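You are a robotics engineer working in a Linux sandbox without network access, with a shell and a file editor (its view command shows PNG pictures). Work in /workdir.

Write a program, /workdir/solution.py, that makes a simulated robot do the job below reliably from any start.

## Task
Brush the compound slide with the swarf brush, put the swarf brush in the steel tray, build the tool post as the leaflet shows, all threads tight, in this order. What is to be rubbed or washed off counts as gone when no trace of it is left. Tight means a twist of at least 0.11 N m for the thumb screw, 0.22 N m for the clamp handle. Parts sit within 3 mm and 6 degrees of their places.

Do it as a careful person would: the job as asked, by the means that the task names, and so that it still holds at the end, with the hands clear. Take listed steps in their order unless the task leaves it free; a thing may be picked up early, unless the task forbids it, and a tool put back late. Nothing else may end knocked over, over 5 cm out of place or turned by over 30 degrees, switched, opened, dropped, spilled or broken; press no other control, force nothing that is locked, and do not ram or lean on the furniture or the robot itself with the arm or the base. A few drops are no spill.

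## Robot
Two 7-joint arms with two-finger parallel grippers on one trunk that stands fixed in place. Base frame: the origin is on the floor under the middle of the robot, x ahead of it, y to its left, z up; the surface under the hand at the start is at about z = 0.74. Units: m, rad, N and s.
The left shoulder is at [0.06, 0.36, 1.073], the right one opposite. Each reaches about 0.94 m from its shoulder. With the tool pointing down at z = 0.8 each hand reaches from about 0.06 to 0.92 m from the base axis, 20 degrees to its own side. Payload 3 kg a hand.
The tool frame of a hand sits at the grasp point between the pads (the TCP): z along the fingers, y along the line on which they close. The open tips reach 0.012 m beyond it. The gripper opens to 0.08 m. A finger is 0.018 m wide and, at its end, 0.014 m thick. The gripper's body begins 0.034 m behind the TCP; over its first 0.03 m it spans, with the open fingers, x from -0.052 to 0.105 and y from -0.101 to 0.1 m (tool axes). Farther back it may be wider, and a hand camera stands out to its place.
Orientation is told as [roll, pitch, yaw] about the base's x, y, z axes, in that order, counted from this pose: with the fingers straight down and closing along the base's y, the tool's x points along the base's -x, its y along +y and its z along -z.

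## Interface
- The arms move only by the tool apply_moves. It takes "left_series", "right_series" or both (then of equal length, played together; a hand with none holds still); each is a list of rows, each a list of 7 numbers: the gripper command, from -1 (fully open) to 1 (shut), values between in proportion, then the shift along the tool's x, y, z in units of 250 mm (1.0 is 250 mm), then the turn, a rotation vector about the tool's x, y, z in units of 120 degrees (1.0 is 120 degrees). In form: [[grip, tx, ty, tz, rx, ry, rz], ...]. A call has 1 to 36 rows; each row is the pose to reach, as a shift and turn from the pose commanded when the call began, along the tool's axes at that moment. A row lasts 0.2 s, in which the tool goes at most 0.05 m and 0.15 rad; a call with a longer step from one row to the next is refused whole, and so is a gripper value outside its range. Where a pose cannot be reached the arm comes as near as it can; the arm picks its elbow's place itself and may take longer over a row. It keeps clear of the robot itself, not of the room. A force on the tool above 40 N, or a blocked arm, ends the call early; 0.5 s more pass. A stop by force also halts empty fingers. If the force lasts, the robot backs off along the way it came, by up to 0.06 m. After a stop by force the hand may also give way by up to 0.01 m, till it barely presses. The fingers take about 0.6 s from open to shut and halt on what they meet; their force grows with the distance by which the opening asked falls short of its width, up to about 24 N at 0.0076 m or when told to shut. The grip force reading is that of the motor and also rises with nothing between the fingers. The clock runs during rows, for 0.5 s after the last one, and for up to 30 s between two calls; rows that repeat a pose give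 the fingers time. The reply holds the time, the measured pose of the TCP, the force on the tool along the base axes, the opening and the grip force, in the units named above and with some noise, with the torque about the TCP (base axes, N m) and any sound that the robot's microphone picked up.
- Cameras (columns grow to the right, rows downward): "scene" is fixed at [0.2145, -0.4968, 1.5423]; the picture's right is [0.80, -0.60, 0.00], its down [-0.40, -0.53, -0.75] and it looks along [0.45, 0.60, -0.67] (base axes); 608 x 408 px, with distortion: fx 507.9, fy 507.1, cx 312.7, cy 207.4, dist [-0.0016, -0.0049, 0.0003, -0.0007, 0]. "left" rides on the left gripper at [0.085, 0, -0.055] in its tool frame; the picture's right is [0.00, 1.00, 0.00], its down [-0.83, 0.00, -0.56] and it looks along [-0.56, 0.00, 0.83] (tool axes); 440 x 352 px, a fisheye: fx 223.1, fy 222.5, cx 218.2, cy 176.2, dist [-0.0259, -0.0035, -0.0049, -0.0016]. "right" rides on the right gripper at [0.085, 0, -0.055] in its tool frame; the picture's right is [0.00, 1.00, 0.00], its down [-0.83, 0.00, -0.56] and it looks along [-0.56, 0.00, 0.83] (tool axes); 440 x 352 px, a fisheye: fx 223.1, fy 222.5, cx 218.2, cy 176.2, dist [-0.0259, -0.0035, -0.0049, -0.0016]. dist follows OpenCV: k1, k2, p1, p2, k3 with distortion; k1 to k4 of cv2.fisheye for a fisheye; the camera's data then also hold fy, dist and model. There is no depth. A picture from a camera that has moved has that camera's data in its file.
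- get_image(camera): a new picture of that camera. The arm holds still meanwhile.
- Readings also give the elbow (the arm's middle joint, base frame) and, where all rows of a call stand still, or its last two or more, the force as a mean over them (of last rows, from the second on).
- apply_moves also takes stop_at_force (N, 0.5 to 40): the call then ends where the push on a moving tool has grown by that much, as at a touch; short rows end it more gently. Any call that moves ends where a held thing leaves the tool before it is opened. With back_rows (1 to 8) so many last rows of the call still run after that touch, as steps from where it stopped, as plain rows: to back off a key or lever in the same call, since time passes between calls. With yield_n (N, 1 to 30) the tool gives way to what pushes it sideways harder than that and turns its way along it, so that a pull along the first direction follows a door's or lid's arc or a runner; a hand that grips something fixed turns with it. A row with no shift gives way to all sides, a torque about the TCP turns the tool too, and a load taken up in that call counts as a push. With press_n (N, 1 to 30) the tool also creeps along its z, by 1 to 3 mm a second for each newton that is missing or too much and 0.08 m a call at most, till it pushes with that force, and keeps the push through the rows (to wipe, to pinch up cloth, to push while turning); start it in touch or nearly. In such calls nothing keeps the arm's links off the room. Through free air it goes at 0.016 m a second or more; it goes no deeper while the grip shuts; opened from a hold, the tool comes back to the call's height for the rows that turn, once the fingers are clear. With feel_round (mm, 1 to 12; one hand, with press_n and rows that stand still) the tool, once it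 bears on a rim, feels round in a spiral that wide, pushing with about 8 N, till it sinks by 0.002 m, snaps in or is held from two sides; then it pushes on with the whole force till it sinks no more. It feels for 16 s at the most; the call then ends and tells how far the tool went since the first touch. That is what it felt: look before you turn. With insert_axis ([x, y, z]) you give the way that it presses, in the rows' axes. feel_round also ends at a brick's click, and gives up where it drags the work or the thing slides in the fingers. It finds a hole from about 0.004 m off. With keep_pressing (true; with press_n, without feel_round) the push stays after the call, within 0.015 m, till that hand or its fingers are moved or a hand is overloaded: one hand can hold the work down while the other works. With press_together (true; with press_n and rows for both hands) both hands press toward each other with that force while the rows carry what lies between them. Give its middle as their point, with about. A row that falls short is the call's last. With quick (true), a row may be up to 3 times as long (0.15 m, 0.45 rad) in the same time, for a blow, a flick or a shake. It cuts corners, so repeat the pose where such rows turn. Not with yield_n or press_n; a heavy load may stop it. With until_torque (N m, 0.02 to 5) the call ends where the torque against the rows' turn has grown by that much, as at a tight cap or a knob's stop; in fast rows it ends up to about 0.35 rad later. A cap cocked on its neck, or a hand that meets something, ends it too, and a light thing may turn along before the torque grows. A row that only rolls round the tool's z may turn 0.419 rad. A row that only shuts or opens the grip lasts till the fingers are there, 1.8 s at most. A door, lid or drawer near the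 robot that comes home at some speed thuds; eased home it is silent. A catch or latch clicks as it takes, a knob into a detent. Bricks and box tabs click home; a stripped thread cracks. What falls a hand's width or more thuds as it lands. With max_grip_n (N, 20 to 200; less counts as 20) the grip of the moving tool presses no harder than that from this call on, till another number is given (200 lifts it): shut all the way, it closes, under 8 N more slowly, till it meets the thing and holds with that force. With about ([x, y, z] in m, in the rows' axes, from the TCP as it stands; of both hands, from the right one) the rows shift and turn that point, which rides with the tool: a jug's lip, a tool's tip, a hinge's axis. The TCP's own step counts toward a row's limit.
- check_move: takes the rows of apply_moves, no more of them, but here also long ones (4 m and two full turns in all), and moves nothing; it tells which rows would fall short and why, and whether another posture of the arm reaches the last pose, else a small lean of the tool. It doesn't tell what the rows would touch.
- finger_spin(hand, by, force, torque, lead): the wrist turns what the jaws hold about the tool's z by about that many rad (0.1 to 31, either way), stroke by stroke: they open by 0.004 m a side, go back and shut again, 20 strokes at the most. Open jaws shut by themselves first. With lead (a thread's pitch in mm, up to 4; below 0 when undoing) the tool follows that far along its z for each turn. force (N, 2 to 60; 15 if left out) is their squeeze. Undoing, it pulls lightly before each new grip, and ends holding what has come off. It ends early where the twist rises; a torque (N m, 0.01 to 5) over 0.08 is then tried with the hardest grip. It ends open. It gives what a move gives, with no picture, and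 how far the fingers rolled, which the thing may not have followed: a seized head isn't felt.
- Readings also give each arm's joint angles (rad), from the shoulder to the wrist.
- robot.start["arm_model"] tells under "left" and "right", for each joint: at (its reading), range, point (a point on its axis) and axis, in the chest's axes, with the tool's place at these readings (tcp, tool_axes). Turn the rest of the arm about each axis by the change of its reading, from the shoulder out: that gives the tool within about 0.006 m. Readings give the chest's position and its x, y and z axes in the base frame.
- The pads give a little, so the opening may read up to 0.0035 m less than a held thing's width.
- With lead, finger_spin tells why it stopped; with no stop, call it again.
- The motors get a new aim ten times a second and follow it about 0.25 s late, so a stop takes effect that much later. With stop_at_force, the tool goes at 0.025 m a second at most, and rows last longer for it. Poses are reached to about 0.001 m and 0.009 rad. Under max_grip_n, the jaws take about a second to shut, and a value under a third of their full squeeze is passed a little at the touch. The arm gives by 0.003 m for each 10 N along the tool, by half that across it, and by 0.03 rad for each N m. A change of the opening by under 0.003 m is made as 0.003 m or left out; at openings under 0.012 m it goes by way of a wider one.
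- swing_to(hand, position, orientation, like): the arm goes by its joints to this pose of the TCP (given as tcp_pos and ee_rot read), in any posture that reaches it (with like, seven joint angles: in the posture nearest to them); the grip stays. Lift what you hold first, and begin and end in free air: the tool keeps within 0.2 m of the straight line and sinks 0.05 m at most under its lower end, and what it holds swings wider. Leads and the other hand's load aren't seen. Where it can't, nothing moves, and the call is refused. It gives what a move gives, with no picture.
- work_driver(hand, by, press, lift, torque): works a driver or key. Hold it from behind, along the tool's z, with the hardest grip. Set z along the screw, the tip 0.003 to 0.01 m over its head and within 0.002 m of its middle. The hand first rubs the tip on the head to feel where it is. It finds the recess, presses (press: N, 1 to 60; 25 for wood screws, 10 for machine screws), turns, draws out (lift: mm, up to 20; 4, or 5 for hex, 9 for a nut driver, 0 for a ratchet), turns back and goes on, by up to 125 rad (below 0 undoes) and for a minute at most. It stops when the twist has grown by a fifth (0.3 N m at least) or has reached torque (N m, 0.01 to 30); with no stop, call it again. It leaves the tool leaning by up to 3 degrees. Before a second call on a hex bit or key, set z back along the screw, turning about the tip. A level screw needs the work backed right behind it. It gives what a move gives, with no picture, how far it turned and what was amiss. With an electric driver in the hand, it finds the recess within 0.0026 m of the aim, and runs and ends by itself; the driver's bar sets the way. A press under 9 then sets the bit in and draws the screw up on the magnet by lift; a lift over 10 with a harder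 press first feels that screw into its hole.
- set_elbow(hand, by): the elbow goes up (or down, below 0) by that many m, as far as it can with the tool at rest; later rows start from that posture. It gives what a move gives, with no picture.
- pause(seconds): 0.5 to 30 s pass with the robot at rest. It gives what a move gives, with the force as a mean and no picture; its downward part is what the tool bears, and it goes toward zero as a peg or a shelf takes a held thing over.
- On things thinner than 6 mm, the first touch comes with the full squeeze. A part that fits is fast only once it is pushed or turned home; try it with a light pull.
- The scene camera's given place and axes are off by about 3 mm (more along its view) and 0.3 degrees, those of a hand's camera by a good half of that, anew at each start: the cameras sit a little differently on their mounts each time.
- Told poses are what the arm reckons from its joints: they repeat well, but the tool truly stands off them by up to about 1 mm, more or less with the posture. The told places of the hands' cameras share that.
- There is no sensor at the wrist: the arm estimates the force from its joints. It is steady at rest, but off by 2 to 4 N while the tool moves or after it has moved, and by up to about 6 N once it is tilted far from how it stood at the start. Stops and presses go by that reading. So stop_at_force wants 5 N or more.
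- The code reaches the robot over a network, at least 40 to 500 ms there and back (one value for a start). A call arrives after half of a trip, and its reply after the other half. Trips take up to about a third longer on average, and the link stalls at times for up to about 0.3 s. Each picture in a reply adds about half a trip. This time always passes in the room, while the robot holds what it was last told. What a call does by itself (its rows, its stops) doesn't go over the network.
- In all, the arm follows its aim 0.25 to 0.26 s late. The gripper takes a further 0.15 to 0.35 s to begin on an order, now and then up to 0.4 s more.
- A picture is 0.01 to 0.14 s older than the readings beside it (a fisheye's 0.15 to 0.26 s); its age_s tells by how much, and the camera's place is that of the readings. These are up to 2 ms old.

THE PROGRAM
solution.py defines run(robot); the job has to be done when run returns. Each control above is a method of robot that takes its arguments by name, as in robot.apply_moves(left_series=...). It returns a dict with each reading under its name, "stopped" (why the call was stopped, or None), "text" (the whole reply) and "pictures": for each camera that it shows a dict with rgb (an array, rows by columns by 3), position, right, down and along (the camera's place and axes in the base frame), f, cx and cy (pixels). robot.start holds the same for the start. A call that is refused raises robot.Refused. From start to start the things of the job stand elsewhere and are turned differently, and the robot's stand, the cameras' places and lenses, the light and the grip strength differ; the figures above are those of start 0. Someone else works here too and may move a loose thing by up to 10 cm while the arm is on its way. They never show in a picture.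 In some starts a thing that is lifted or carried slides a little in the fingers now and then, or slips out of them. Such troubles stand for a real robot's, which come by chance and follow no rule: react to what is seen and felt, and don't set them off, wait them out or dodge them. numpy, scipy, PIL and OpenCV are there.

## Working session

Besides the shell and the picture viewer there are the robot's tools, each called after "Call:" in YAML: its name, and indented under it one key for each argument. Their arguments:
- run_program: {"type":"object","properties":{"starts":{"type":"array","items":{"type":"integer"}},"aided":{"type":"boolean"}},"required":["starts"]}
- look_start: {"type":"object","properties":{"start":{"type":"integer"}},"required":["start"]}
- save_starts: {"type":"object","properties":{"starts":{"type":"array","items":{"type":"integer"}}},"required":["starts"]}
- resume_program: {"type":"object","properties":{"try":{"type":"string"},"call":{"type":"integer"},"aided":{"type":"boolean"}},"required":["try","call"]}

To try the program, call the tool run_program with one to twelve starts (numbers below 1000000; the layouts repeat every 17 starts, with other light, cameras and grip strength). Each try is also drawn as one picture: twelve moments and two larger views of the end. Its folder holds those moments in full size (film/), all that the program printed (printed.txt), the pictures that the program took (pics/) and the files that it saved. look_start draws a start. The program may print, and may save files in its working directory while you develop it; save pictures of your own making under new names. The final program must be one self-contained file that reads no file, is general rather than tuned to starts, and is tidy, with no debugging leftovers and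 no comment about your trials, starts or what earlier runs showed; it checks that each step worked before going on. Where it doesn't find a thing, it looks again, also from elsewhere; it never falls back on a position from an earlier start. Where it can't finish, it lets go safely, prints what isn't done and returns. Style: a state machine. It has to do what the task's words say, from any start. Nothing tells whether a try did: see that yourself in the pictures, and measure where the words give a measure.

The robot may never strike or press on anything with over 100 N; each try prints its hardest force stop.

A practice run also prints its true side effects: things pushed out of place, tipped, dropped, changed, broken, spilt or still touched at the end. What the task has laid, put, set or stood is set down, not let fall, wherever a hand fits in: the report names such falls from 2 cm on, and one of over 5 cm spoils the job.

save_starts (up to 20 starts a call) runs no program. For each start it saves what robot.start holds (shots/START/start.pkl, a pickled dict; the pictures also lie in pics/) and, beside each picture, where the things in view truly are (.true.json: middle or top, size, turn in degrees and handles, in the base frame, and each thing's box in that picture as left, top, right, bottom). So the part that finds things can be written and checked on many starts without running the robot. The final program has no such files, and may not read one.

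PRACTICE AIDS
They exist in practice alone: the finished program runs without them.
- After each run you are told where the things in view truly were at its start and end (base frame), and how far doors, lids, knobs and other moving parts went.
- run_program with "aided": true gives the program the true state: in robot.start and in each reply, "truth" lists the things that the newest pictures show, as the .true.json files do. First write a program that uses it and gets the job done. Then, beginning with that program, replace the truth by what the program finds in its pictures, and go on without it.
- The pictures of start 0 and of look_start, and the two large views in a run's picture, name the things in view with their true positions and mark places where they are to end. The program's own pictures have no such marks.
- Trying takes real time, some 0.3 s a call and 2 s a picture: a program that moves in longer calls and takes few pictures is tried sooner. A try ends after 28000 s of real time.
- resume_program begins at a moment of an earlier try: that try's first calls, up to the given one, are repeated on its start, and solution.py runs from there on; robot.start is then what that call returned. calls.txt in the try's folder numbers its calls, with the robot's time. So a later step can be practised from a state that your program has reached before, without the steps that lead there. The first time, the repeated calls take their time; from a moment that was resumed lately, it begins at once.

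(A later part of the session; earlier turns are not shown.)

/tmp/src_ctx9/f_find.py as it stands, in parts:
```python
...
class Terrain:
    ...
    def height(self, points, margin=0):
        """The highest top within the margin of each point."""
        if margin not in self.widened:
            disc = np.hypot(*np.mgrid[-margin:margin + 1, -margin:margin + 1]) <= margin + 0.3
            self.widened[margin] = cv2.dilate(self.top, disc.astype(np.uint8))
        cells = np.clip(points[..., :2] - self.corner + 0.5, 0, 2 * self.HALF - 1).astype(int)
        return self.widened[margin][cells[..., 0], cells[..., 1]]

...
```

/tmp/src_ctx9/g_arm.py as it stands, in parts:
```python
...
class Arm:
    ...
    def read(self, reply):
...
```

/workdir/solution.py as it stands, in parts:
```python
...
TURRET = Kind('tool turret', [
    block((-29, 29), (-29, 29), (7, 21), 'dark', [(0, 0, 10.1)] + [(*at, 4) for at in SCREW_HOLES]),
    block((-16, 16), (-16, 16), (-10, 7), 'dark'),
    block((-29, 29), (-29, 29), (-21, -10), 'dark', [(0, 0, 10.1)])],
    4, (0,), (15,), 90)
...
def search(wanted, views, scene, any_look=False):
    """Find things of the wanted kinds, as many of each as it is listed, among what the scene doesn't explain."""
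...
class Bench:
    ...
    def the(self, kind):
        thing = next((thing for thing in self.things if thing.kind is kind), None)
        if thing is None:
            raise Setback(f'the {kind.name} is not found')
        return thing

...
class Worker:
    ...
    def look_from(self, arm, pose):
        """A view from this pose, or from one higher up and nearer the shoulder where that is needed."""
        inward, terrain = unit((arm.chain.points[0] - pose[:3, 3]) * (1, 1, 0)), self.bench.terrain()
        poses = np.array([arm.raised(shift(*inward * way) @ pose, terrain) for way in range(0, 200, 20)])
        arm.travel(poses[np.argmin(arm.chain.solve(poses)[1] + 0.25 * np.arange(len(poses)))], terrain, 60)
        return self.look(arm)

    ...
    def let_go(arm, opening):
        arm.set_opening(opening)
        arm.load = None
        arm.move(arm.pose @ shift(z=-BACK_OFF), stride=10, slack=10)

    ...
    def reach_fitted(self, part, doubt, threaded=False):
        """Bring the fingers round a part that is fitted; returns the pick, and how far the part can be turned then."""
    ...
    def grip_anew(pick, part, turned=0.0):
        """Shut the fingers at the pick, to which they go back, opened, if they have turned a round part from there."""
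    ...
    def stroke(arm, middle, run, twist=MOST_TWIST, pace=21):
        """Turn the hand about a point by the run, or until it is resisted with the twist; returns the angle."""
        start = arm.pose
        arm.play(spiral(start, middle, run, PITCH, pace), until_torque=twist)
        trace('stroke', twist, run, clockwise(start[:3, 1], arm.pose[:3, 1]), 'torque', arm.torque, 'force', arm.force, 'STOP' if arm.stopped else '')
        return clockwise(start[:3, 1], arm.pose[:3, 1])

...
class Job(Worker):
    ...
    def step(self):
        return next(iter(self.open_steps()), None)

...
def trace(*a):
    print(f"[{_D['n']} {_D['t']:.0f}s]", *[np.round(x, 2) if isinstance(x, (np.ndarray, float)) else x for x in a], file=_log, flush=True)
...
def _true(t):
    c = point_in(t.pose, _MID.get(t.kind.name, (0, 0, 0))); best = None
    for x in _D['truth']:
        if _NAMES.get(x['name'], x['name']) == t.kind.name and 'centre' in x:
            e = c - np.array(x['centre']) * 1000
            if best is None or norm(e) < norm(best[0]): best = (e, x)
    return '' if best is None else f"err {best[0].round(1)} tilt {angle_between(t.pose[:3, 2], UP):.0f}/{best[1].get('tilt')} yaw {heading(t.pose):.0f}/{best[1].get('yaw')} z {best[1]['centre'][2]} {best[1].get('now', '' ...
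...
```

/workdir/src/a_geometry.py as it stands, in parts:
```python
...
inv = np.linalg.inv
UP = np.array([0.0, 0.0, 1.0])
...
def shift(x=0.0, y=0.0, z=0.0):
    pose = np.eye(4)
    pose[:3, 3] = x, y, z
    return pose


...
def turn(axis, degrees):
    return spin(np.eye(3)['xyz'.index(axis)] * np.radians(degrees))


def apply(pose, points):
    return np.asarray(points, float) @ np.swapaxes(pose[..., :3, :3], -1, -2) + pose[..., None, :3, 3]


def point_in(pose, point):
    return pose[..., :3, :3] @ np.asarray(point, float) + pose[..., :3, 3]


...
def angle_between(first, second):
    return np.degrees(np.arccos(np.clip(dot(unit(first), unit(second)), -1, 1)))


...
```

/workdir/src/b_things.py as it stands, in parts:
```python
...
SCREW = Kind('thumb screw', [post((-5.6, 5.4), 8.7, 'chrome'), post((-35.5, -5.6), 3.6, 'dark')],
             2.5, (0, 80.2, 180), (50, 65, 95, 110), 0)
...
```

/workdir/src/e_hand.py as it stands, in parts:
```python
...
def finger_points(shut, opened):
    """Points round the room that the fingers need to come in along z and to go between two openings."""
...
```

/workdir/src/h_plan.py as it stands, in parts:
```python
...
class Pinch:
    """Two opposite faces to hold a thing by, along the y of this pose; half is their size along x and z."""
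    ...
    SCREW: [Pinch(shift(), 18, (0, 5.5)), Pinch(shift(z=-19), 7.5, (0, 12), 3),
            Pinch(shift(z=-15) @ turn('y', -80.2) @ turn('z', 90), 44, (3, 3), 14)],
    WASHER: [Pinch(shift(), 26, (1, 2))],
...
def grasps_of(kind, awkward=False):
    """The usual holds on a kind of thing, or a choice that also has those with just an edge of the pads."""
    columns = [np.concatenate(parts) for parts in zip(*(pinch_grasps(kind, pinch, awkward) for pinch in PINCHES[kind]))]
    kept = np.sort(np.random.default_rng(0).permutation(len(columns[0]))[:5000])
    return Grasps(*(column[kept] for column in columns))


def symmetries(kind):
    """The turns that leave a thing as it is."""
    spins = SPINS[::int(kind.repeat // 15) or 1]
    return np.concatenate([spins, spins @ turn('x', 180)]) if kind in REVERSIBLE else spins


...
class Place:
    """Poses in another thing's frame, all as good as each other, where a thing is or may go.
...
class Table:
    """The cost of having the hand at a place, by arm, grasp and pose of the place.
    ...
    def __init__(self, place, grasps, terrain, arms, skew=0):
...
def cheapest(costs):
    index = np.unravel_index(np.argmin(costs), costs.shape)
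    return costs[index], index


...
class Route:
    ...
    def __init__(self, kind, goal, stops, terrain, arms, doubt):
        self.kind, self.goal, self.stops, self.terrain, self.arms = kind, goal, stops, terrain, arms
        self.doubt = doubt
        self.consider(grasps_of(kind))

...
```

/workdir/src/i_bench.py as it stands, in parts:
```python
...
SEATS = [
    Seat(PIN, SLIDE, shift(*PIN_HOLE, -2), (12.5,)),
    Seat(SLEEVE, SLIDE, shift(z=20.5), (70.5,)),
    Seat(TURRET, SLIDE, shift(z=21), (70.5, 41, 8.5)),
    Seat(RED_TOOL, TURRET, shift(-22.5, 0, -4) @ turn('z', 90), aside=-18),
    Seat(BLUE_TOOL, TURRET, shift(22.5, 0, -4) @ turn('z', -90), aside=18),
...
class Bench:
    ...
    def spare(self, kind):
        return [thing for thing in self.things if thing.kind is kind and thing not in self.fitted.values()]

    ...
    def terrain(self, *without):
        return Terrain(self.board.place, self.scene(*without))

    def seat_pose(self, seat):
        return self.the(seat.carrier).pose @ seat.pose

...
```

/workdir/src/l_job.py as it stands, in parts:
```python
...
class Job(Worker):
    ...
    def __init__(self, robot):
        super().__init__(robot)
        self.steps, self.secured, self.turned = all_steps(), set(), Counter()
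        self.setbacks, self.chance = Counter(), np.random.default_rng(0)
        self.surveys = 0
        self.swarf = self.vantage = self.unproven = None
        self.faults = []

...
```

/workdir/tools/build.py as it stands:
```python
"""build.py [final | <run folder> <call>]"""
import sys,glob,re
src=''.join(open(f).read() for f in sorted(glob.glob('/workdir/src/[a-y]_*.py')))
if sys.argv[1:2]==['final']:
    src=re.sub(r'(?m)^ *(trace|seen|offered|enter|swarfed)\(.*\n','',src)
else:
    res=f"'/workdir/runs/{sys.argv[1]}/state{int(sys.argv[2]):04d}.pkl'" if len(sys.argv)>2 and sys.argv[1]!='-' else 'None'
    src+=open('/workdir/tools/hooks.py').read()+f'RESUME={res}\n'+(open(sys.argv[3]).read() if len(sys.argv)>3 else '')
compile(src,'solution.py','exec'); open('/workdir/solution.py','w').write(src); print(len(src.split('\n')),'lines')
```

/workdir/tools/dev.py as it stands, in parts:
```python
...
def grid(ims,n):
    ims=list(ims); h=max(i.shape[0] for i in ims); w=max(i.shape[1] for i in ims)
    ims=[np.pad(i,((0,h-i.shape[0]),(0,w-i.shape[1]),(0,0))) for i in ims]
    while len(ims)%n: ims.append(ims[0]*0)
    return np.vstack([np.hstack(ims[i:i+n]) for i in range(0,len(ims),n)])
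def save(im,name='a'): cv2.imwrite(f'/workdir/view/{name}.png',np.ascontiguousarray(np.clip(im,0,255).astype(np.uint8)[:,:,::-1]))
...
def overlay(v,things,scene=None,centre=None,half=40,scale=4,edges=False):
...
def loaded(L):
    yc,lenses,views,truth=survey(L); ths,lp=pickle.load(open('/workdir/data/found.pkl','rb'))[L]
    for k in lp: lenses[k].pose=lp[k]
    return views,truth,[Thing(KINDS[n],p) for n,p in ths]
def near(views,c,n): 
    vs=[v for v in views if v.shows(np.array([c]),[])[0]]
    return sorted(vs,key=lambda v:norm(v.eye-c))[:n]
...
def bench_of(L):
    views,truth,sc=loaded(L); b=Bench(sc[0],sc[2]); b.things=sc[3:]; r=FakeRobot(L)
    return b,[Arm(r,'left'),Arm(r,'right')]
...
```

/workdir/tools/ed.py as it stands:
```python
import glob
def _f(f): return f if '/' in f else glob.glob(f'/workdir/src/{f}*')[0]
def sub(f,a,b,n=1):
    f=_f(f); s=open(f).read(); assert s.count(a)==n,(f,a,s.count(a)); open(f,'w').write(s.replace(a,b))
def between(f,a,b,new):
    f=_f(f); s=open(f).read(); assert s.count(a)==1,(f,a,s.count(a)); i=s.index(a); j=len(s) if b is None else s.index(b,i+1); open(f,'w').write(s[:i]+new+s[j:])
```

```bash
cd /workdir && for r in 031_start34 031_start38 032_start41 032_start47 032_start48; do echo == $r; grep -E "pick thumb|grip thumb.* for|SETBACK|==== (FIT|SECURE)|drop " runs/$r/log.txt | grep -B1 -A6 "for 44" | sed 's/  */ /g' | cut -c1-170; done
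```

```text
== 031_start34
[542 1398s] pick thumb screw left cost 12.18 at pick 0.31 flaw 4.99 arrival inf tilt 3.79 grasp [ -8.83 -0.78 -13.47] [ 0.98 0.09 -0.17] 44.0 53.2
[547 1410s] grip thumb screw 41.3 for 44.0 [-0.7 -0.3 0.1]
[548 1412s] drop stop 6.91 [649.1 291.06 764.5 ] tilt 4.99 run 0 lift 0
[554 1428s] pick thumb screw left cost 2.49 at pick 0.87 flaw 0.15 arrival 1.34 tilt 28.18 grasp [-5.91 0. 4.62] [ 0.79 0. -0.62] 18.0 31.1
[561 1442s] pick thumb screw left cost 2.41 at pick 0.91 flaw 0.15 arrival 1.34 tilt 28.2 grasp [-5.91 0. 4.62] [ 0.79 0. -0.62] 18.0 31.1
[566 1454s] grip thumb screw 16.8 for 18.0 [0.3 0.4 0.5]
[567 1456s] drop goal 1.51 [791.9 111.55 844.73] tilt 52.03 run 0 lift 0
[624 1594s] ==== FIT thumb screw real 2244s
== 031_start38
[524 1166s] pick thumb screw left cost 12.53 at pick 0.33 flaw 5.49 arrival inf tilt 8.1 grasp [ -9.9 -4. -13.29] [ 0.96 -0.21 -0.17] 44.0 53.2
[530 1198s] grip thumb screw 41.5 for 44.0 [-0.8 0.7 0.6]
[531 1200s] drop stop 6.83 [736.78 247.39 764.66] tilt 11.99 run 0 lift 0
[532 1204s] SETBACK the left arm was held up: stopped in row 17 (left hand): the held thing left the tool; the commanded pose is now the measured one
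[568 1270s] ==== FIT thumb screw real 1942s
[568 1270s] pick thumb screw left cost 3.43 at pick 0.93 flaw 1.03 arrival 1.34 tilt 28.37 grasp [7.09 0. 5.54] [-0.79 0. -0.62] 18.0 31.1
[577 1295s] pick thumb screw left cost 3.32 at pick 0.93 flaw 1.03 arrival 1.34 tilt 28.37 grasp [7.09 0. 5.54] [-0.79 0. -0.62] 18.0 31.1
[582 1304s] grip thumb screw 16.8 for 18.0 [-1.8 -1.4 -0.3]
== 032_start41
[514 1172s] pick thumb screw left cost 14.66 at pick 2.29 flaw 5.34 arrival inf tilt 16.21 grasp [-10.12 -2.18 -13.25] [ 0.96 0.21 -0.17] 44.0 57.1
[519 1183s] grip thumb screw 10.8 for 44.0 [-2.9 2.2 5. ]
[519 1183s] SETBACK the thumb screw is not between the fingers as meant
[552 1244s] ==== FIT thumb screw real 1919s
[552 1244s] pick thumb screw left cost 0.18 at pick 0.0 flaw 0.18 arrival 0.0 tilt 0.0 grasp [0. 0. 0.] [ 0. 0. -1.] 18.0 31.1
[561 1269s] pick thumb screw left cost 0.18 at pick 0.0 flaw 0.18 arrival 0.0 tilt 0.0 grasp [0. 0. 0.] [ 0. 0. -1.] 18.0 31.1
[566 1280s] grip thumb screw 17.0 for 18.0 [-1. 0.6 1.1]
[567 1281s] drop goal 0.05 [791.49 157.23 844.57] tilt 0.02 run 0 lift 0
--
[635 1474s] pick thumb screw left cost 13.49 at pick 1.01 flaw 5.52 arrival inf tilt 23.2 grasp [-11.78 -1.05 -12.97] [ 0.98 0.09 -0.17] 44.0 57.1
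[640 1484s] grip thumb screw 11.1 for 44.0 [-4. 1.1 4. ]
[640 1484s] SETBACK the thumb screw is not between the fingers as meant
[678 1557s] ==== FIT thumb screw real 2432s
[678 1557s] pick thumb screw right cost 13.01 at pick 3.72 flaw 1.05 arrival inf tilt 39.82 grasp [ 7.79 0. -4.5 ] [-0.87 0. 0.5 ] 18.0 31.1
[686 1585s] pick thumb screw right cost 12.47 at pick 3.63 flaw 1.05 arrival inf tilt 39.81 grasp [ 7.79 0. -4.5 ] [-0.87 0. 0.5 ] 18.0 31.1
[691 1595s] grip thumb screw 16.7 for 18.0 [ 1.5 -0.2 -0.2]
[692 1597s] drop stop 7.77 [ 716.8 -193.06 765.17] tilt 39.69 run 0 lift 0
== 032_start47
[604 1406s] pick thumb screw left cost 14.09 at pick 2.18 flaw 5.02 arrival inf tilt 0.88 grasp [ -8.87 -0. -13.47] [ 0.99 0. -0.17] 44.0 60.7
[609 1415s] grip thumb screw 41.7 for 44.0 [-1. 0.2 0.3]
[610 1417s] drop stop 6.97 [737.51 192.84 764.44] tilt 0.08 run 0 lift 0
[616 1430s] pick thumb screw left cost 2.59 at pick 0.89 flaw 0.15 arrival 1.34 tilt 28.21 grasp [5.91 0. 4.62] [-0.79 0. -0.62] 18.0 31.1
[625 1446s] pick thumb screw left cost 2.51 at pick 0.55 flaw 0.17 arrival 1.78 tilt 20.22 grasp [6.5 0. 3.75] [-0.87 0. -0.5 ] 18.0 31.1
[630 1456s] grip thumb screw 16.8 for 18.0 [-0.8 1.2 -0.1]
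[631 1458s] drop goal 1.9 [747.12 62.61 844.67] tilt 60.0 run 0 lift 0
[720 1632s] ==== FIT thrust washer real 2790s
== 032_start48
[370 819s] pick thumb screw right cost 14.29 at pick 1.89 flaw 5.64 arrival inf tilt 20.38 grasp [-11.82 -3. -12.96] [ 0.99 0. -0.17] 44.0 50.6
[375 844s] grip thumb screw 10.8 for 44.0 [ 2.3 2.7 11. ]
[375 844s] SETBACK the thumb screw is not between the fingers as meant
[408 906s] ==== FIT thumb screw real 1305s
[408 906s] pick thumb screw right cost 14.81 at pick 1.39 flaw 5.99 arrival inf tilt 17.37 grasp [-11.57 -2.49 -13. ] [ 0.96 0.21 -0.17] 44.0 50.6
[417 932s] pick thumb screw right cost 13.98 at pick 0.58 flaw 5.9 arrival inf tilt 7.66 grasp [-11.11 -4.1 -13.08] [ 0.93 0.34 -0.16] 44.0 53.2
[422 943s] grip thumb screw 10.8 for 44.0 [-0.9 0.4 7.1]
[422 943s] SETBACK the thumb screw is not between the fingers as meant
[459 1012s] ==== FIT thumb screw real 1416s
[459 1012s] pick thumb screw left cost 8.72 at pick 1.03 flaw 0.17 arrival inf tilt 9.9 grasp [7.5 0. 0. ] [-1. 0. -0.] 18.0 31.1
[466 1033s] pick thumb screw left cost 8.74 at pick 1.05 flaw 0.17 arrival inf tilt 9.9 grasp [7.5 0. 0. ] [-1. 0. -0.] 18.0 31.1
[471 1043s] grip thumb screw 16.5 for 18.0 [ 1.3 -1.1 1.3]
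[472 1045s] drop stop 7.67 [737.32 243.29 764.66] tilt 9.84 run 0 lift 0
--
[623 1410s] pick thumb screw right cost 14.07 at pick 1.52 flaw 5.6 arrival inf tilt 21.93 grasp [-11.57 2.49 -13. ] [ 0.96 -0.21 -0.17] 44.0 50.6
[628 1420s] grip thumb screw 10.8 for 44.0 [0.5 1.7 9.7]
[628 1420s] SETBACK the thumb screw is not between the fingers as meant
[661 1483s] ==== FIT thumb screw real 2273s
[661 1483s] pick thumb screw left cost 6.4 at pick 3.66 flaw 0.8 arrival 1.78 tilt 20.72 grasp [7.79 0. 4.5 ] [-0.87 0. -0.5 ] 18.0 32.1
[668 1506s] pick thumb screw left cost 6.49 at pick 2.6 flaw 2.1 arrival 1.78 tilt 20.71 grasp [9.09 0. 5.25] [-0.87 0. -0.5 ] 18.0 34.7
[673 1516s] grip thumb screw 16.3 for 18.0 [ 1.4 1. -0.7]
[674 1518s] drop goal 1.81 [747.94 113.94 844.67] tilt 60.02 run 0 lift 0
```

```bash
cd /workdir && export OMP_NUM_THREADS=1 OPENBLAS_NUM_THREADS=1; cat > /tmp/w44.py <<'E'
exec(open('/workdir/tools/dev.py').read())
TRACE=False
ims=[]
for L in (0,5,7,13,14):
    b,arms=bench_of(L); views=loaded(L)[0]
    for seat in SEATS[:5]:
        th=b.spare(seat.kind)[0]; b.fitted[seat]=th; th.pose=b.seat_pose(seat)
    for th in b.spare(SCREW):
        T=b.terrain(th); out=[]
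        for awk in (False,True):
            g=grasps_of(SCREW,awk) if awk else grasps_of(SCREW)
            for skew in (0,15,-15,30,-30):
                t=Table(Place(th,symmetries(SCREW)),g,T,arms,skew); c=t.costs+g.costs[:,None]
                out.append([min(c[:,g.widths==w].min(),99) for w in (18,7.5,44)])
                if len(out)==1 and min(out[0][:2])<10: break
            if len(out)==1: break
        if len(out)>1:
            p=inv(b.board.pose)@th.pose
            print(L,p[:3,3].round(),p[:3,2].round(2)); print(np.array(out).T.round(1))
            ims.append(overlay(near(views,th.place,1)[0],[th],centre=th.place,half=45,scale=3.5))
save(grid(ims,4))
E
python3 /tmp/w44.py
```

```text
0 [-116. -112.   10.] [ 0.11 -0.98  0.17]
[[99.  99.  99.  99.  99.  99.  99.  99.  99.  99. ]
 [99.  99.  99.  99.  99.  99.  99.  99.  99.  99. ]
 [14.9 18.2 17.1 99.  99.  14.9 17.4 17.  99.  20.9]]
0 [ 135. -129.   10.] [0.52 0.84 0.17]
[[99.  99.  99.  99.  99.  99.  99.  99.  99.  99. ]
 [99.  99.  99.  99.  99.   9.4 99.  99.  99.  99. ]
 [99.  22.9 99.  22.2 99.  99.  20.8 99.  21.5 99. ]]
5 [-153. -282.   -6.] [0.1  0.98 0.17]
[[99.  99.  99.  99.  99.  99.  99.  99.  99.  99. ]
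 [99.  99.  99.  99.  99.  99.  99.  99.  99.  99. ]
 [15.3 17.5 99.  99.  99.  15.1 17.2 19.  99.  99. ]]
7 [101. -72.   9.] [0.18 0.97 0.17]
[[99.  99.  99.  99.  99.  99.  99.  99.  99.  99. ]
 [99.  99.  99.  99.  99.  99.  99.  99.  99.  99. ]
 [18.  99.  18.7 99.  21.6 16.8 23.  18.7 99.  21.1]]
13 [-160.  188.   -6.] [-0.27  0.95  0.17]
[[99.  99.  99.  99.  99.  99.  99.  99.  99.  99. ]
 [99.  99.  99.  99.  99.  99.  99.  99.  99.  99. ]
 [18.  99.  17.1 99.  21.7 15.8 99.  16.9 99.  19.7]]
13 [ 137. -132.   10.] [0.7  0.7  0.17]
[[99.   8.4  5.5 99.   8.1  4.4  6.2  5.5 99.   6.6]
 [99.  99.  99.  99.  99.   7.3  9.6  9.2 13.1 11.6]
 [99.  21.9 99.  21.3 99.  99.  19.4 99.  20.5 99. ]]
14 [ -62. -107.   10.] [0.17 0.97 0.17]
[[99.  99.  99.  99.  99.  99.  99.  99.  99.  99. ]
 [99.  99.  99.  99.  99.  99.  99.  99.  13.  99. ]
 [18.1 99.  99.  99.  99.  16.8 18.4 99.  99.  99. ]]
14 [99. 92. 10.] [-0.76  0.63  0.17]
[[99.  99.   7.1  7.7  5.6 99.  99.   7.1  7.7  5. ]
 [99.  99.  99.  99.  99.  99.  99.  99.  99.  12. ]
 [18.1 99.  18.8 99.  20.7 17.5 21.8 18.8 99.  19.7]]
```

View /workdir/view/a.png

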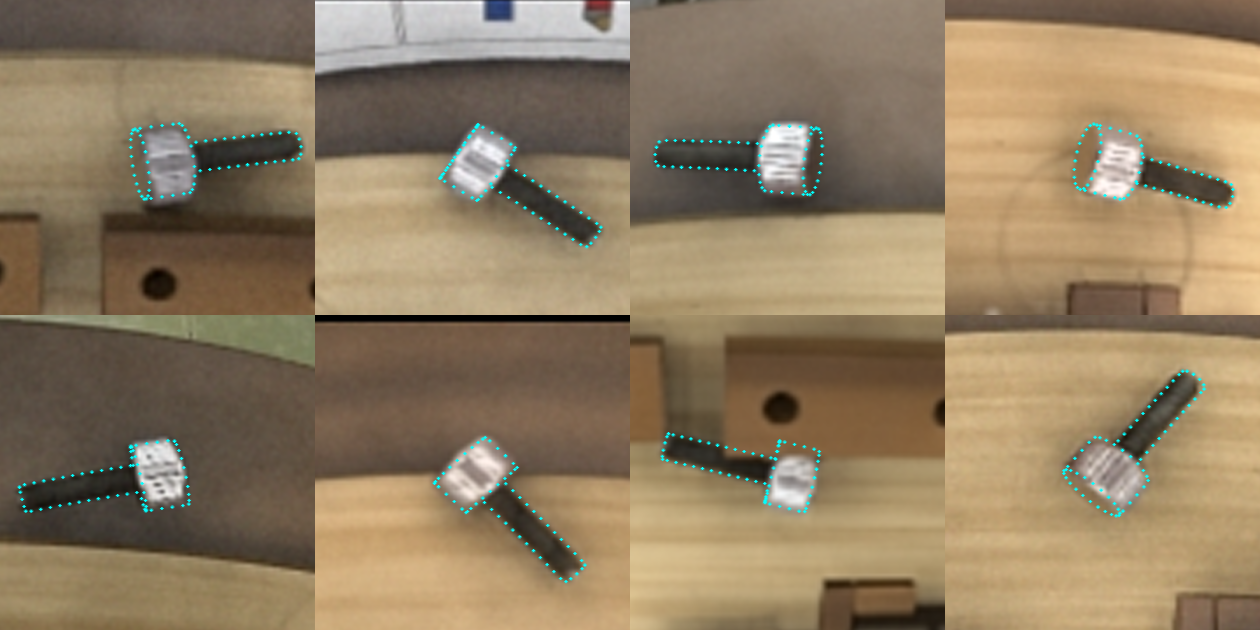

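```bash
cd /workdir && export OMP_NUM_THREADS=1 OPENBLAS_NUM_THREADS=1; python3 - <<'E'
exec(open('tools/ed.py').read())
sub('h',"Pinch(shift(z=-15) @ turn('y', -80.2) @ turn('z', 90), 44, (3, 3), 14)","Pinch(shift(z=-35.5) @ turn('y', -80.2) @ shift(20.5) @ turn('z', 90), 44, (2.5, 3), 6)")
E
cat > /tmp/w44.py <<'E'
exec(open('/workdir/tools/dev.py').read())
TRACE=False
ims=[]
for L in (0,5,7,13,14):
    b,arms=bench_of(L); views=loaded(L)[0]
    for seat in SEATS[:5]:
        th=b.spare(seat.kind)[0]; b.fitted[seat]=th; th.pose=b.seat_pose(seat)
    for th in b.spare(SCREW):
        T=b.terrain(th); out=[]
        for awk in (False,True):
            g=grasps_of(SCREW,awk) if awk else grasps_of(SCREW)
            t=Table(Place(th,symmetries(SCREW)),g,T,arms,0); c=t.costs+g.costs[:,None]
            if c[:,g.widths<40].min()<10: break
            cc,i=cheapest(c); h=t.hands[i[1:]]; tip=point_in(th.pose,(0,0,-35.5))
            low=apply(h,finger_points(44,49)); 
            print(L,awk,round(cc,1),'tilt',angle_between(h[:3,2],-UP).round(),'tip in hand',point_in(inv(h),tip),'floor gap',(low[:,2]-T.height(low,1)).min().round(1))
E
python3 /tmp/w44.py
```

```text
0 False 7.9 tilt 1.0 tip in hand [-0.  20.5 12. ] floor gap 3.2
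0 True 7.9 tilt 1.0 tip in hand [-0.  20.5 12. ] floor gap 3.2
0 False inf tilt 80.0 tip in hand [ 0.   0.  35.5] floor gap -24.2
5 False 8.4 tilt 3.0 tip in hand [-0.  20.5 10.5] floor gap 1.0
5 True 8.2 tilt 2.0 tip in hand [ 6.  20.5 12. ] floor gap 2.7
7 False 11.7 tilt 18.0 tip in hand [ -0.  -20.5  12. ] floor gap -0.4
7 True 10.2 tilt 21.0 tip in hand [-3.  20.5 12. ] floor gap 0.6
13 False inf tilt 80.0 tip in hand [ 0.   0.  35.5] floor gap -15.3
13 True 9.1 tilt 4.0 tip in hand [ 6.  20.5 12. ] floor gap 2.1
13 False inf tilt 80.0 tip in hand [ 0.  -0.  35.5] floor gap 2.9
14 False inf tilt 80.0 tip in hand [ 0.   0.  35.5] floor gap -24.4
14 True inf tilt 80.0 tip in hand [ 6.   0.  35.5] floor gap -30.3
14 False inf tilt 80.0 tip in hand [ 0.  -0.  35.5] floor gap -17.9
14 True 11.9 tilt 6.0 tip in hand [ 3.  20.5 12. ] floor gap 2.0
```

```bash
cd /workdir && export OMP_NUM_THREADS=1 OPENBLAS_NUM_THREADS=1; python3 - <<'E'
exec(open('tools/ed.py').read())
sub('h',"            Pinch(shift(z=-35.5) @ turn('y', -80.2)","            Pinch(shift(-6.3) @ turn('y', -90) @ turn('z', 90), 12, (3.5, 2.4), 3),\n            Pinch(shift(z=-35.5) @ turn('y', -80.2)")
E
sed -i 's/g.widths<40\]/(g.widths<40)\&(g.widths!=12)]/; s/print(L,awk,/print(L,awk,g.widths[i[1]],g.poses[i[1]][:3,3],/; s/finger_points(44,49)/finger_points(g.widths[i[1]],g.widths[i[1]]+5)/' /tmp/w44.py; python3 /tmp/w44.py
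```

```text
0 False 12.0 [-16.76  -0.92   0.  ] 4.4 tilt 10.0 tip in hand [ 0.55 35.5  16.78] floor gap 10.1
0 True 12.0 [-16.76  -0.92   0.  ] 4.4 tilt 10.0 tip in hand [ 0.55 35.5  16.78] floor gap 10.1
0 False 12.0 [-18.25   1.05   0.  ] 8.6 tilt 42.0 tip in hand [-0.55 35.5  18.28] floor gap 4.8
5 False 12.0 [-16.8  -0.    0. ] 4.6 tilt 20.0 tip in hand [ 0.  35.5 16.8] floor gap 7.4
5 True 12.0 [-17.02   2.07   0.  ] 4.5 tilt 10.0 tip in hand [ -3.55 -35.5   16.78] floor gap 9.9
7 False 12.0 [-16.76   0.92   0.  ] 5.1 tilt 25.0 tip in hand [-0.55 35.5  16.78] floor gap 6.5
7 True 12.0 [-16.5   3.9   0. ] 5.0 tilt 25.0 tip in hand [ 2.45 35.5  16.78] floor gap 5.4
13 False 12.0 [-16.76  -0.92   0.  ] 4.7 tilt 10.0 tip in hand [ 0.55 35.5  16.78] floor gap 9.8
13 True 12.0 [-17.02   2.07   0.  ] 4.5 tilt 10.0 tip in hand [ 3.55 35.5  16.78] floor gap 9.7
13 False 18.0 [0. 0. 0.] inf tilt 80.0 tip in hand [ 0.  -0.  35.5] floor gap -3.8
14 False 12.0 [-18.25  -1.05   0.  ] 6.5 tilt 27.0 tip in hand [ 0.55 35.5  18.28] floor gap 0.3
14 True 12.0 [-17.28  -5.06   0.  ] 5.4 tilt 10.0 tip in hand [-6.55 35.5  16.78] floor gap 10.2
14 False 18.0 [0. 0. 0.] inf tilt 80.0 tip in hand [ 0.  -0.  35.5] floor gap -2.0
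14 True 44.0 [ -8.03   4.03 -13.31] 11.9 tilt 6.0 tip in hand [ 3.  20.5 12. ] floor gap 2.0
```

```bash
cd /workdir && cat > /tmp/x_tight.py <<'E'
def _ty(t):
    import re
    m = re.search(r'yaw \S+/(\S+)', _true(t)); return float(m[1]) if m and m[1] != 'None' else np.nan
def _wrap(name):
    old = getattr(Job, name)
    def new(self):
        seat = self.step.seat; nxt = old(self)
        if seat.kind is SCREW:
            s, t = self.bench.fitted[seat], self.bench.the(TURRET); i = SEATS.index(seat) - 5
            trace('REL', i, name, (_ty(s) - _ty(t)) % 360, 'turret', _ty(t))
            if name == 'tighten' and i in (1, 3):
                pick, run = self.reach_fitted(s, self.doubt, threaded=True)
                self.grip_anew(pick, s); self.stroke(pick.arm, s.place, run); self.let_go(pick.arm, pick.opening); self.look_from(pick.arm, pick.arm.pose)
                trace('REL', i, 'check', (_ty(s) - _ty(t)) % 360, 'turret', _ty(t))
        return nxt
    setattr(Job, name, new)
for _n in ('fit', 'screw_in', 'tighten'): _wrap(_n)
E
python3 tools/build.py - 0 /tmp/x_tight.py; python3 -m pyflakes solution.py 2>/dev/null | head
```

```text
2482 lines
```

Call:
run_program:
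  starts: [57,65,37,39]
  aided: true

```text
start 57: the program crashed; ended at 0 s after 0 calls; force stops 0; side effects: none; picture: runs/033_start57/film.png
truly, at the start (base frame, m): swarf brush middle [0.66, 0.3, 0.768], turned -90.0 degrees; compound slide middle [0.785, 0.097, 0.803], turned -145.0 degrees; post tray top [0.745, 0.437, 0.759], turned -90.0 degrees; centre sleeve middle [0.634, -0.258, 0.761], turned 60.0 degrees; tool turret middle [0.849, 0.268, 0.776], turned 169.0 degrees; blue turning tool middle [0.783, 0.347, 0.768], turned -90.0 degrees; red turning tool middle [0.782, -0.085, 0.768], turned 90.0 degrees; thrust washer middle [0.66, -0.143, 0.764], turned -90.0 degrees; spacing collar middle [0.587, 0.054, 0.752], turned 90.0 degrees; thumb screw middle [0.558, 0.098, 0.747], turned 10.0 degrees; thumb screw middle [0.699, -0.075, 0.762], turned 40.0 degrees; thumb screw middle [0.694, -0.191, 0.762], turned -157.0 degrees; thumb screw middle [0.594, 0.272, 0.755], turned 179.0 degrees; clamp handle middle [0.8, -0.16, 0.781], turned 0.0 degrees
truly, at the end (base frame, m): swarf brush middle [0.66, 0.3, 0.768], turned -90.0 degrees; compound slide middle [0.785, 0.097, 0.803], turned -145.0 degrees; post tray top [0.745, 0.437, 0.759], turned -90.0 degrees; centre sleeve middle [0.634, -0.258, 0.761], turned 60.0 degrees; tool turret middle [0.849, 0.268, 0.776], turned 169.0 degrees; blue turning tool middle [0.783, 0.347, 0.768], turned -90.0 degrees; red turning tool middle [0.782, -0.085, 0.768], turned 90.0 degrees; thrust washer middle [0.66, -0.143, 0.764], turned -90.0 degrees; spacing collar middle [0.587, 0.054, 0.752], turned 90.0 degrees; thumb screw middle [0.558, 0.098, 0.747], turned 10.0 degrees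; thumb screw middle [0.699, -0.075, 0.762], turned 40.0 degrees; thumb screw middle [0.694, -0.191, 0.762], turned -157.0 degrees; thumb screw middle [0.594, 0.272, 0.755], turned 179.0 degrees; clamp handle middle [0.8, -0.16, 0.781], turned 0.0 degrees
Traceback (most recent call last):
  File "solution.py", line 2460, in run
    else: Job(spy).run()
          ~~~~~~~~~~~~^^
  File "solution.py", line 2147, in run
    state = getattr(self, state.name.lower())()
  File "solution.py", line 2215, in orient
    self.bench = find_bench([arm.view(None if self.tries() else self.robot.start['pictures'][arm.side]) for arm in self.arms])
                                                                ^^^^^^^^^^
AttributeError: 'Job' object has no attribute 'robot'

start 65: the program crashed; ended at 0 s after 0 calls; force stops 0; side effects: none; picture: runs/033_start65/film.png
truly, at the start (base frame, m): swarf brush middle [0.66, 0.3, 0.768], turned -90.0 degrees; compound slide middle [0.77, 0.074, 0.803], turned -90.0 degrees; post tray top [0.745, 0.437, 0.759], turned -90.0 degrees; index pin middle [0.607, 0.148, 0.765], turned -80.0 degrees; centre sleeve middle [0.783, -0.242, 0.776], turned -121.0 degrees; tool turret middle [0.764, 0.255, 0.776], turned -60.0 degrees; blue turning tool middle [0.783, 0.347, 0.768], turned -90.0 degrees; red turning tool middle [0.782, -0.085, 0.768], turned 90.0 degrees; thrust washer middle [0.66, -0.143, 0.764], turned -90.0 degrees; spacing collar middle [0.672, -0.263, 0.752], turned -1.0 degrees; thumb screw middle [0.868, 0.364, 0.762], turned -123.0 degrees; thumb screw middle [0.603, 0.074, 0.758], turned 147.0 degrees; thumb screw middle [0.855, 0.198, 0.762], turned 12.0 degrees; thumb screw middle [0.681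, -0.006, 0.762], turned -105.0 degrees; clamp handle middle [0.8, -0.16, 0.781], turned 0.0 degrees; green brush bristles middle [0.66, 0.199, 0.769], turned to 0.6 degrees (shut 0.0, open 50.0)
truly, at the end (base frame, m): swarf brush middle [0.66, 0.3, 0.768], turned -90.0 degrees; compound slide middle [0.77, 0.074, 0.803], turned -90.0 degrees; post tray top [0.745, 0.437, 0.759], turned -90.0 degrees; index pin middle [0.607, 0.148, 0.765], turned -80.0 degrees; centre sleeve middle [0.783, -0.242, 0.776], turned -121.0 degrees; tool turret middle [0.764, 0.255, 0.776], turned -60.0 degrees; blue turning tool middle [0.783, 0.347, 0.768], turned -90.0 degrees; red turning tool middle [0.782, -0.085, 0.768], turned 90.0 degrees; thrust washer middle [0.66, -0.143, 0.764], turned -90.0 degrees; spacing collar middle [0.672, -0.263, 0.752], turned -1.0 degrees; thumb screw middle [0.868, 0.364, 0.762], turned -123.0 degrees; thumb screw middle [0.603, 0.074, 0.758], turned 147.0 degrees; thumb screw middle [0.855, 0.198, 0.762], turned 12.0 degrees; thumb screw middle [0.681, -0.006, 0.762], turned -105.0 degrees; clamp handle middle [0.8, -0.16, 0.781], turned 0.0 degrees; green brush bristles middle [0.66, 0.199, 0.769], turned to 0.6 degrees (shut 0.0, open 50.0)
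truly, parts that move: green brush bristles turns from 0 (shut) to 50 (open) degrees: 0.6 at the start, 0.6 to 0.6 on the way, 0.6 at the end
Traceback (most recent call last):
  File "solution.py", line 2460, in run
    else: Job(spy).run()
          ~~~~~~~~~~~~^^
  File "solution.py", line 2147, in run
    state = getattr(self, state.name.lower())()
  File "solution.py", line 2215, in orient
    self.bench = find_bench([arm.view(None if self.tries() else self.robot.start['pictures'][arm.side]) for arm in self.arms])
                                                                ^^^^^^^^^^
AttributeError: 'Job' object has no attribute 'robot'

start 37: the program crashed; ended at 0 s after 0 calls; force stops 0; side effects: none; picture: runs/033_start37/film.png
truly, at the start (base frame, m): swarf brush middle [0.66, 0.15, 0.768], turned -90.0 degrees; compound slide middle [0.77, -0.076, 0.803], turned -90.0 degrees; post tray top [0.745, 0.287, 0.759], turned -90.0 degrees; index pin middle [0.622, -0.191, 0.765], turned -44.0 degrees; centre sleeve middle [0.756, -0.368, 0.776], turned -51.0 degrees; tool turret middle [0.736, 0.08, 0.776], turned -175.0 degrees; blue turning tool middle [0.783, 0.197, 0.768], turned -90.0 degrees; red turning tool middle [0.782, -0.235, 0.768], turned 90.0 degrees; thrust washer middle [0.66, -0.293, 0.764], turned -90.0 degrees; spacing collar middle [0.856, -0.084, 0.762], turned -163.0 degrees; thumb screw middle [0.876, -0.22, 0.762], turned -24.0 degrees; thumb screw middle [0.864, -0.142, 0.762], turned -77.0 degrees; thumb screw middle [0.663, 0.011, 0.762], turned -49.0 degrees; thumb screw middle [0.624, -0.047, 0.762], turned -21.0 degrees; clamp handle middle [0.8, -0.31, 0.781], turned 0.0 degrees; steel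 tray middle [0.745, 0.287, 0.764], turned -90.0 degrees
truly, at the end (base frame, m): swarf brush middle [0.66, 0.15, 0.768], turned -90.0 degrees; compound slide middle [0.77, -0.076, 0.803], turned -90.0 degrees; post tray top [0.745, 0.287, 0.759], turned -90.0 degrees; index pin middle [0.622, -0.191, 0.765], turned -44.0 degrees; centre sleeve middle [0.756, -0.368, 0.776], turned -51.0 degrees; tool turret middle [0.736, 0.08, 0.776], turned -175.0 degrees; blue turning tool middle [0.783, 0.197, 0.768], turned -90.0 degrees; red turning tool middle [0.782, -0.235, 0.768], turned 90.0 degrees; thrust washer middle [0.66, -0.293, 0.764], turned -90.0 degrees; spacing collar middle [0.856, -0.084, 0.762], turned -163.0 degrees; thumb screw middle [0.876, -0.22, 0.762], turned -24.0 degrees; thumb screw middle [0.864, -0.142, 0.762], turned -77.0 degrees; thumb screw middle [0.663, 0.011, 0.762], turned -49.0 degrees; thumb screw middle [0.624, -0.047, 0.762], turned -21.0 degrees; clamp handle middle [0.8, -0.31, 0.781], turned 0.0 degrees; steel tray middle [0.745, 0.287, 0.764], turned -90.0 degrees
Traceback (most recent call last):
  File "solution.py", line 2460, in run
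    else: Job(spy).run()
          ~~~~~~~~~~~~^^
  File "solution.py", line 2147, in run
    state = getattr(self, state.name.lower())()
  File "solution.py", line 2215, in orient
    self.bench = find_bench([arm.view(None if self.tries() else self.robot.start['pictures'][arm.side]) for arm in self.arms])
                                                                ^^^^^^^^^^
AttributeError: 'Job' object has no attribute 'robot'

start 39: the program crashed; ended at 0 s after 0 calls; force stops 0; side effects: none; picture: runs/033_start39/film.png
truly, at the start (base frame, m): swarf brush middle [0.66, 0.3, 0.768], turned -90.0 degrees; compound slide middle [0.77, 0.074, 0.803], turned -90.0 degrees; post tray top [0.745, 0.437, 0.759], turned -90.0 degrees; centre sleeve middle [0.874, 0.077, 0.776], turned -131.0 degrees; tool turret middle [0.851, 0.245, 0.776], turned -26.0 degrees; blue turning tool middle [0.783, 0.347, 0.768], turned -90.0 degrees; red turning tool middle [0.782, -0.085, 0.768], turned 90.0 degrees; thrust washer middle [0.66, -0.143, 0.764], turned -90.0 degrees; spacing collar middle [0.708, 0.011, 0.762], turned 6.0 degrees; thumb screw middle [0.597, 0.018, 0.755], turned 175.0 degrees; thumb screw middle [0.589, -0.182, 0.747], turned -146.0 degrees; thumb screw middle [0.717, -0.114, 0.762], turned -142.0 degrees; thumb screw middle [0.857, -0.303, 0.747], turned 58.0 degrees; clamp handle middle [0.8, -0.16, 0.781], turned 0.0 degrees
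truly, at the end (base frame, m): swarf brush middle [0.66, 0.3, 0.768], turned -90.0 degrees; compound slide middle [0.77, 0.074, 0.803], turned -90.0 degrees; post tray top [0.745, 0.437, 0.759], turned -90.0 degrees; centre sleeve middle [0.874, 0.077, 0.776], turned -131.0 degrees; tool turret middle [0.851, 0.245, 0.776], turned -26.0 degrees; blue turning tool middle [0.783, 0.347, 0.768], turned -90.0 degrees; red turning tool middle [0.782, -0.085, 0.768], turned 90.0 degrees; thrust washer middle [0.66, -0.143, 0.764], turned -90.0 degrees; spacing collar middle [0.708, 0.011, 0.762], turned 6.0 degrees; thumb screw middle [0.597, 0.018, 0.755], turned 175.0 degrees; thumb screw middle [0.589, -0.182, 0.747], turned -146.0 degrees; thumb screw middle [0.717, -0.114, 0.762], turned -142.0 degrees; thumb screw middle [0.857, -0.303, 0.747], turned 58.0 degrees; clamp handle middle [0.8, -0.16, 0.781], turned 0.0 degrees
Traceback (most recent call last):
  File "solution.py", line 2460, in run
    else: Job(spy).run()
          ~~~~~~~~~~~~^^
  File "solution.py", line 2147, in run
    state = getattr(self, state.name.lower())()
  File "solution.py", line 2215, in orient
    self.bench = find_bench([arm.view(None if self.tries() else self.robot.start['pictures'][arm.side]) for arm in self.arms])
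                                                                ^^^^^^^^^^
AttributeError: 'Job' object has no attribute 'robot'
```

```bash
cd /workdir && python3 - <<'E'
exec(open('tools/ed.py').read())
sub('l',"        super().__init__(robot)\n","        super().__init__(robot)\n        self.robot = robot\n")
E
cat > tools/lint.py <<'E'
import ast,glob,re,builtins
src=''.join(open(f).read() for f in sorted(glob.glob('/workdir/src/[a-y]_*.py')))
src=re.sub(r'(?m)^ *(trace|seen|offered|enter|swarfed)\(.*\n','',src); t=ast.parse(src)
defs=set(); stores=set(); loads=set(); attr_s=set(); attr_l=set(); own=set()
for n in ast.walk(t):
    if isinstance(n,(ast.FunctionDef,ast.ClassDef)): defs.add(n.name)
    if isinstance(n,ast.arg): stores.add(n.arg)
    if isinstance(n,ast.alias): stores.add((n.asname or n.name))
    if isinstance(n,ast.ExceptHandler) and n.name: stores.add(n.name)
    if isinstance(n,ast.Name): (loads if isinstance(n.ctx,ast.Load) else stores).add(n.id)
    if isinstance(n,ast.Attribute):
        (attr_l if isinstance(n.ctx,ast.Load) else attr_s).add(n.attr)
        b=n.value
        while isinstance(b,ast.Attribute): b=b.value
        if isinstance(b,ast.Name) and b.id in('self','arm','pick','drop','seat','bench','route','place','step','State') and isinstance(n.ctx,ast.Load): own.add(n.attr)
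print('undefined names',loads-stores-defs-set(dir(builtins)))
print('unknown attrs',own-attr_s-defs-stores-set(dir([]))-set(dir({}))-set(dir(set()))-set(dir(__import__('numpy').ndarray)))
print('unused',(defs|stores|attr_s)-loads-attr_l)
print('long lines',[len(l) for l in src.split('\n') if len(l)>130])
E
python3 tools/lint.py; python3 tools/build.py - 0 /tmp/x_tight.py
```

```text
undefined names set()
unknown attrs {'uniform', 'get_image', 'swing_to', 'apply_moves', 'Refused'}
unused {'torque', 'recover', '__str__', 'orient', 'screw_in', 'inspect', 'finish', 'secure', 'stow', 'align', 'clamp', 'tighten', '_', 'survey'}
long lines [137, 131]
2483 lines
```

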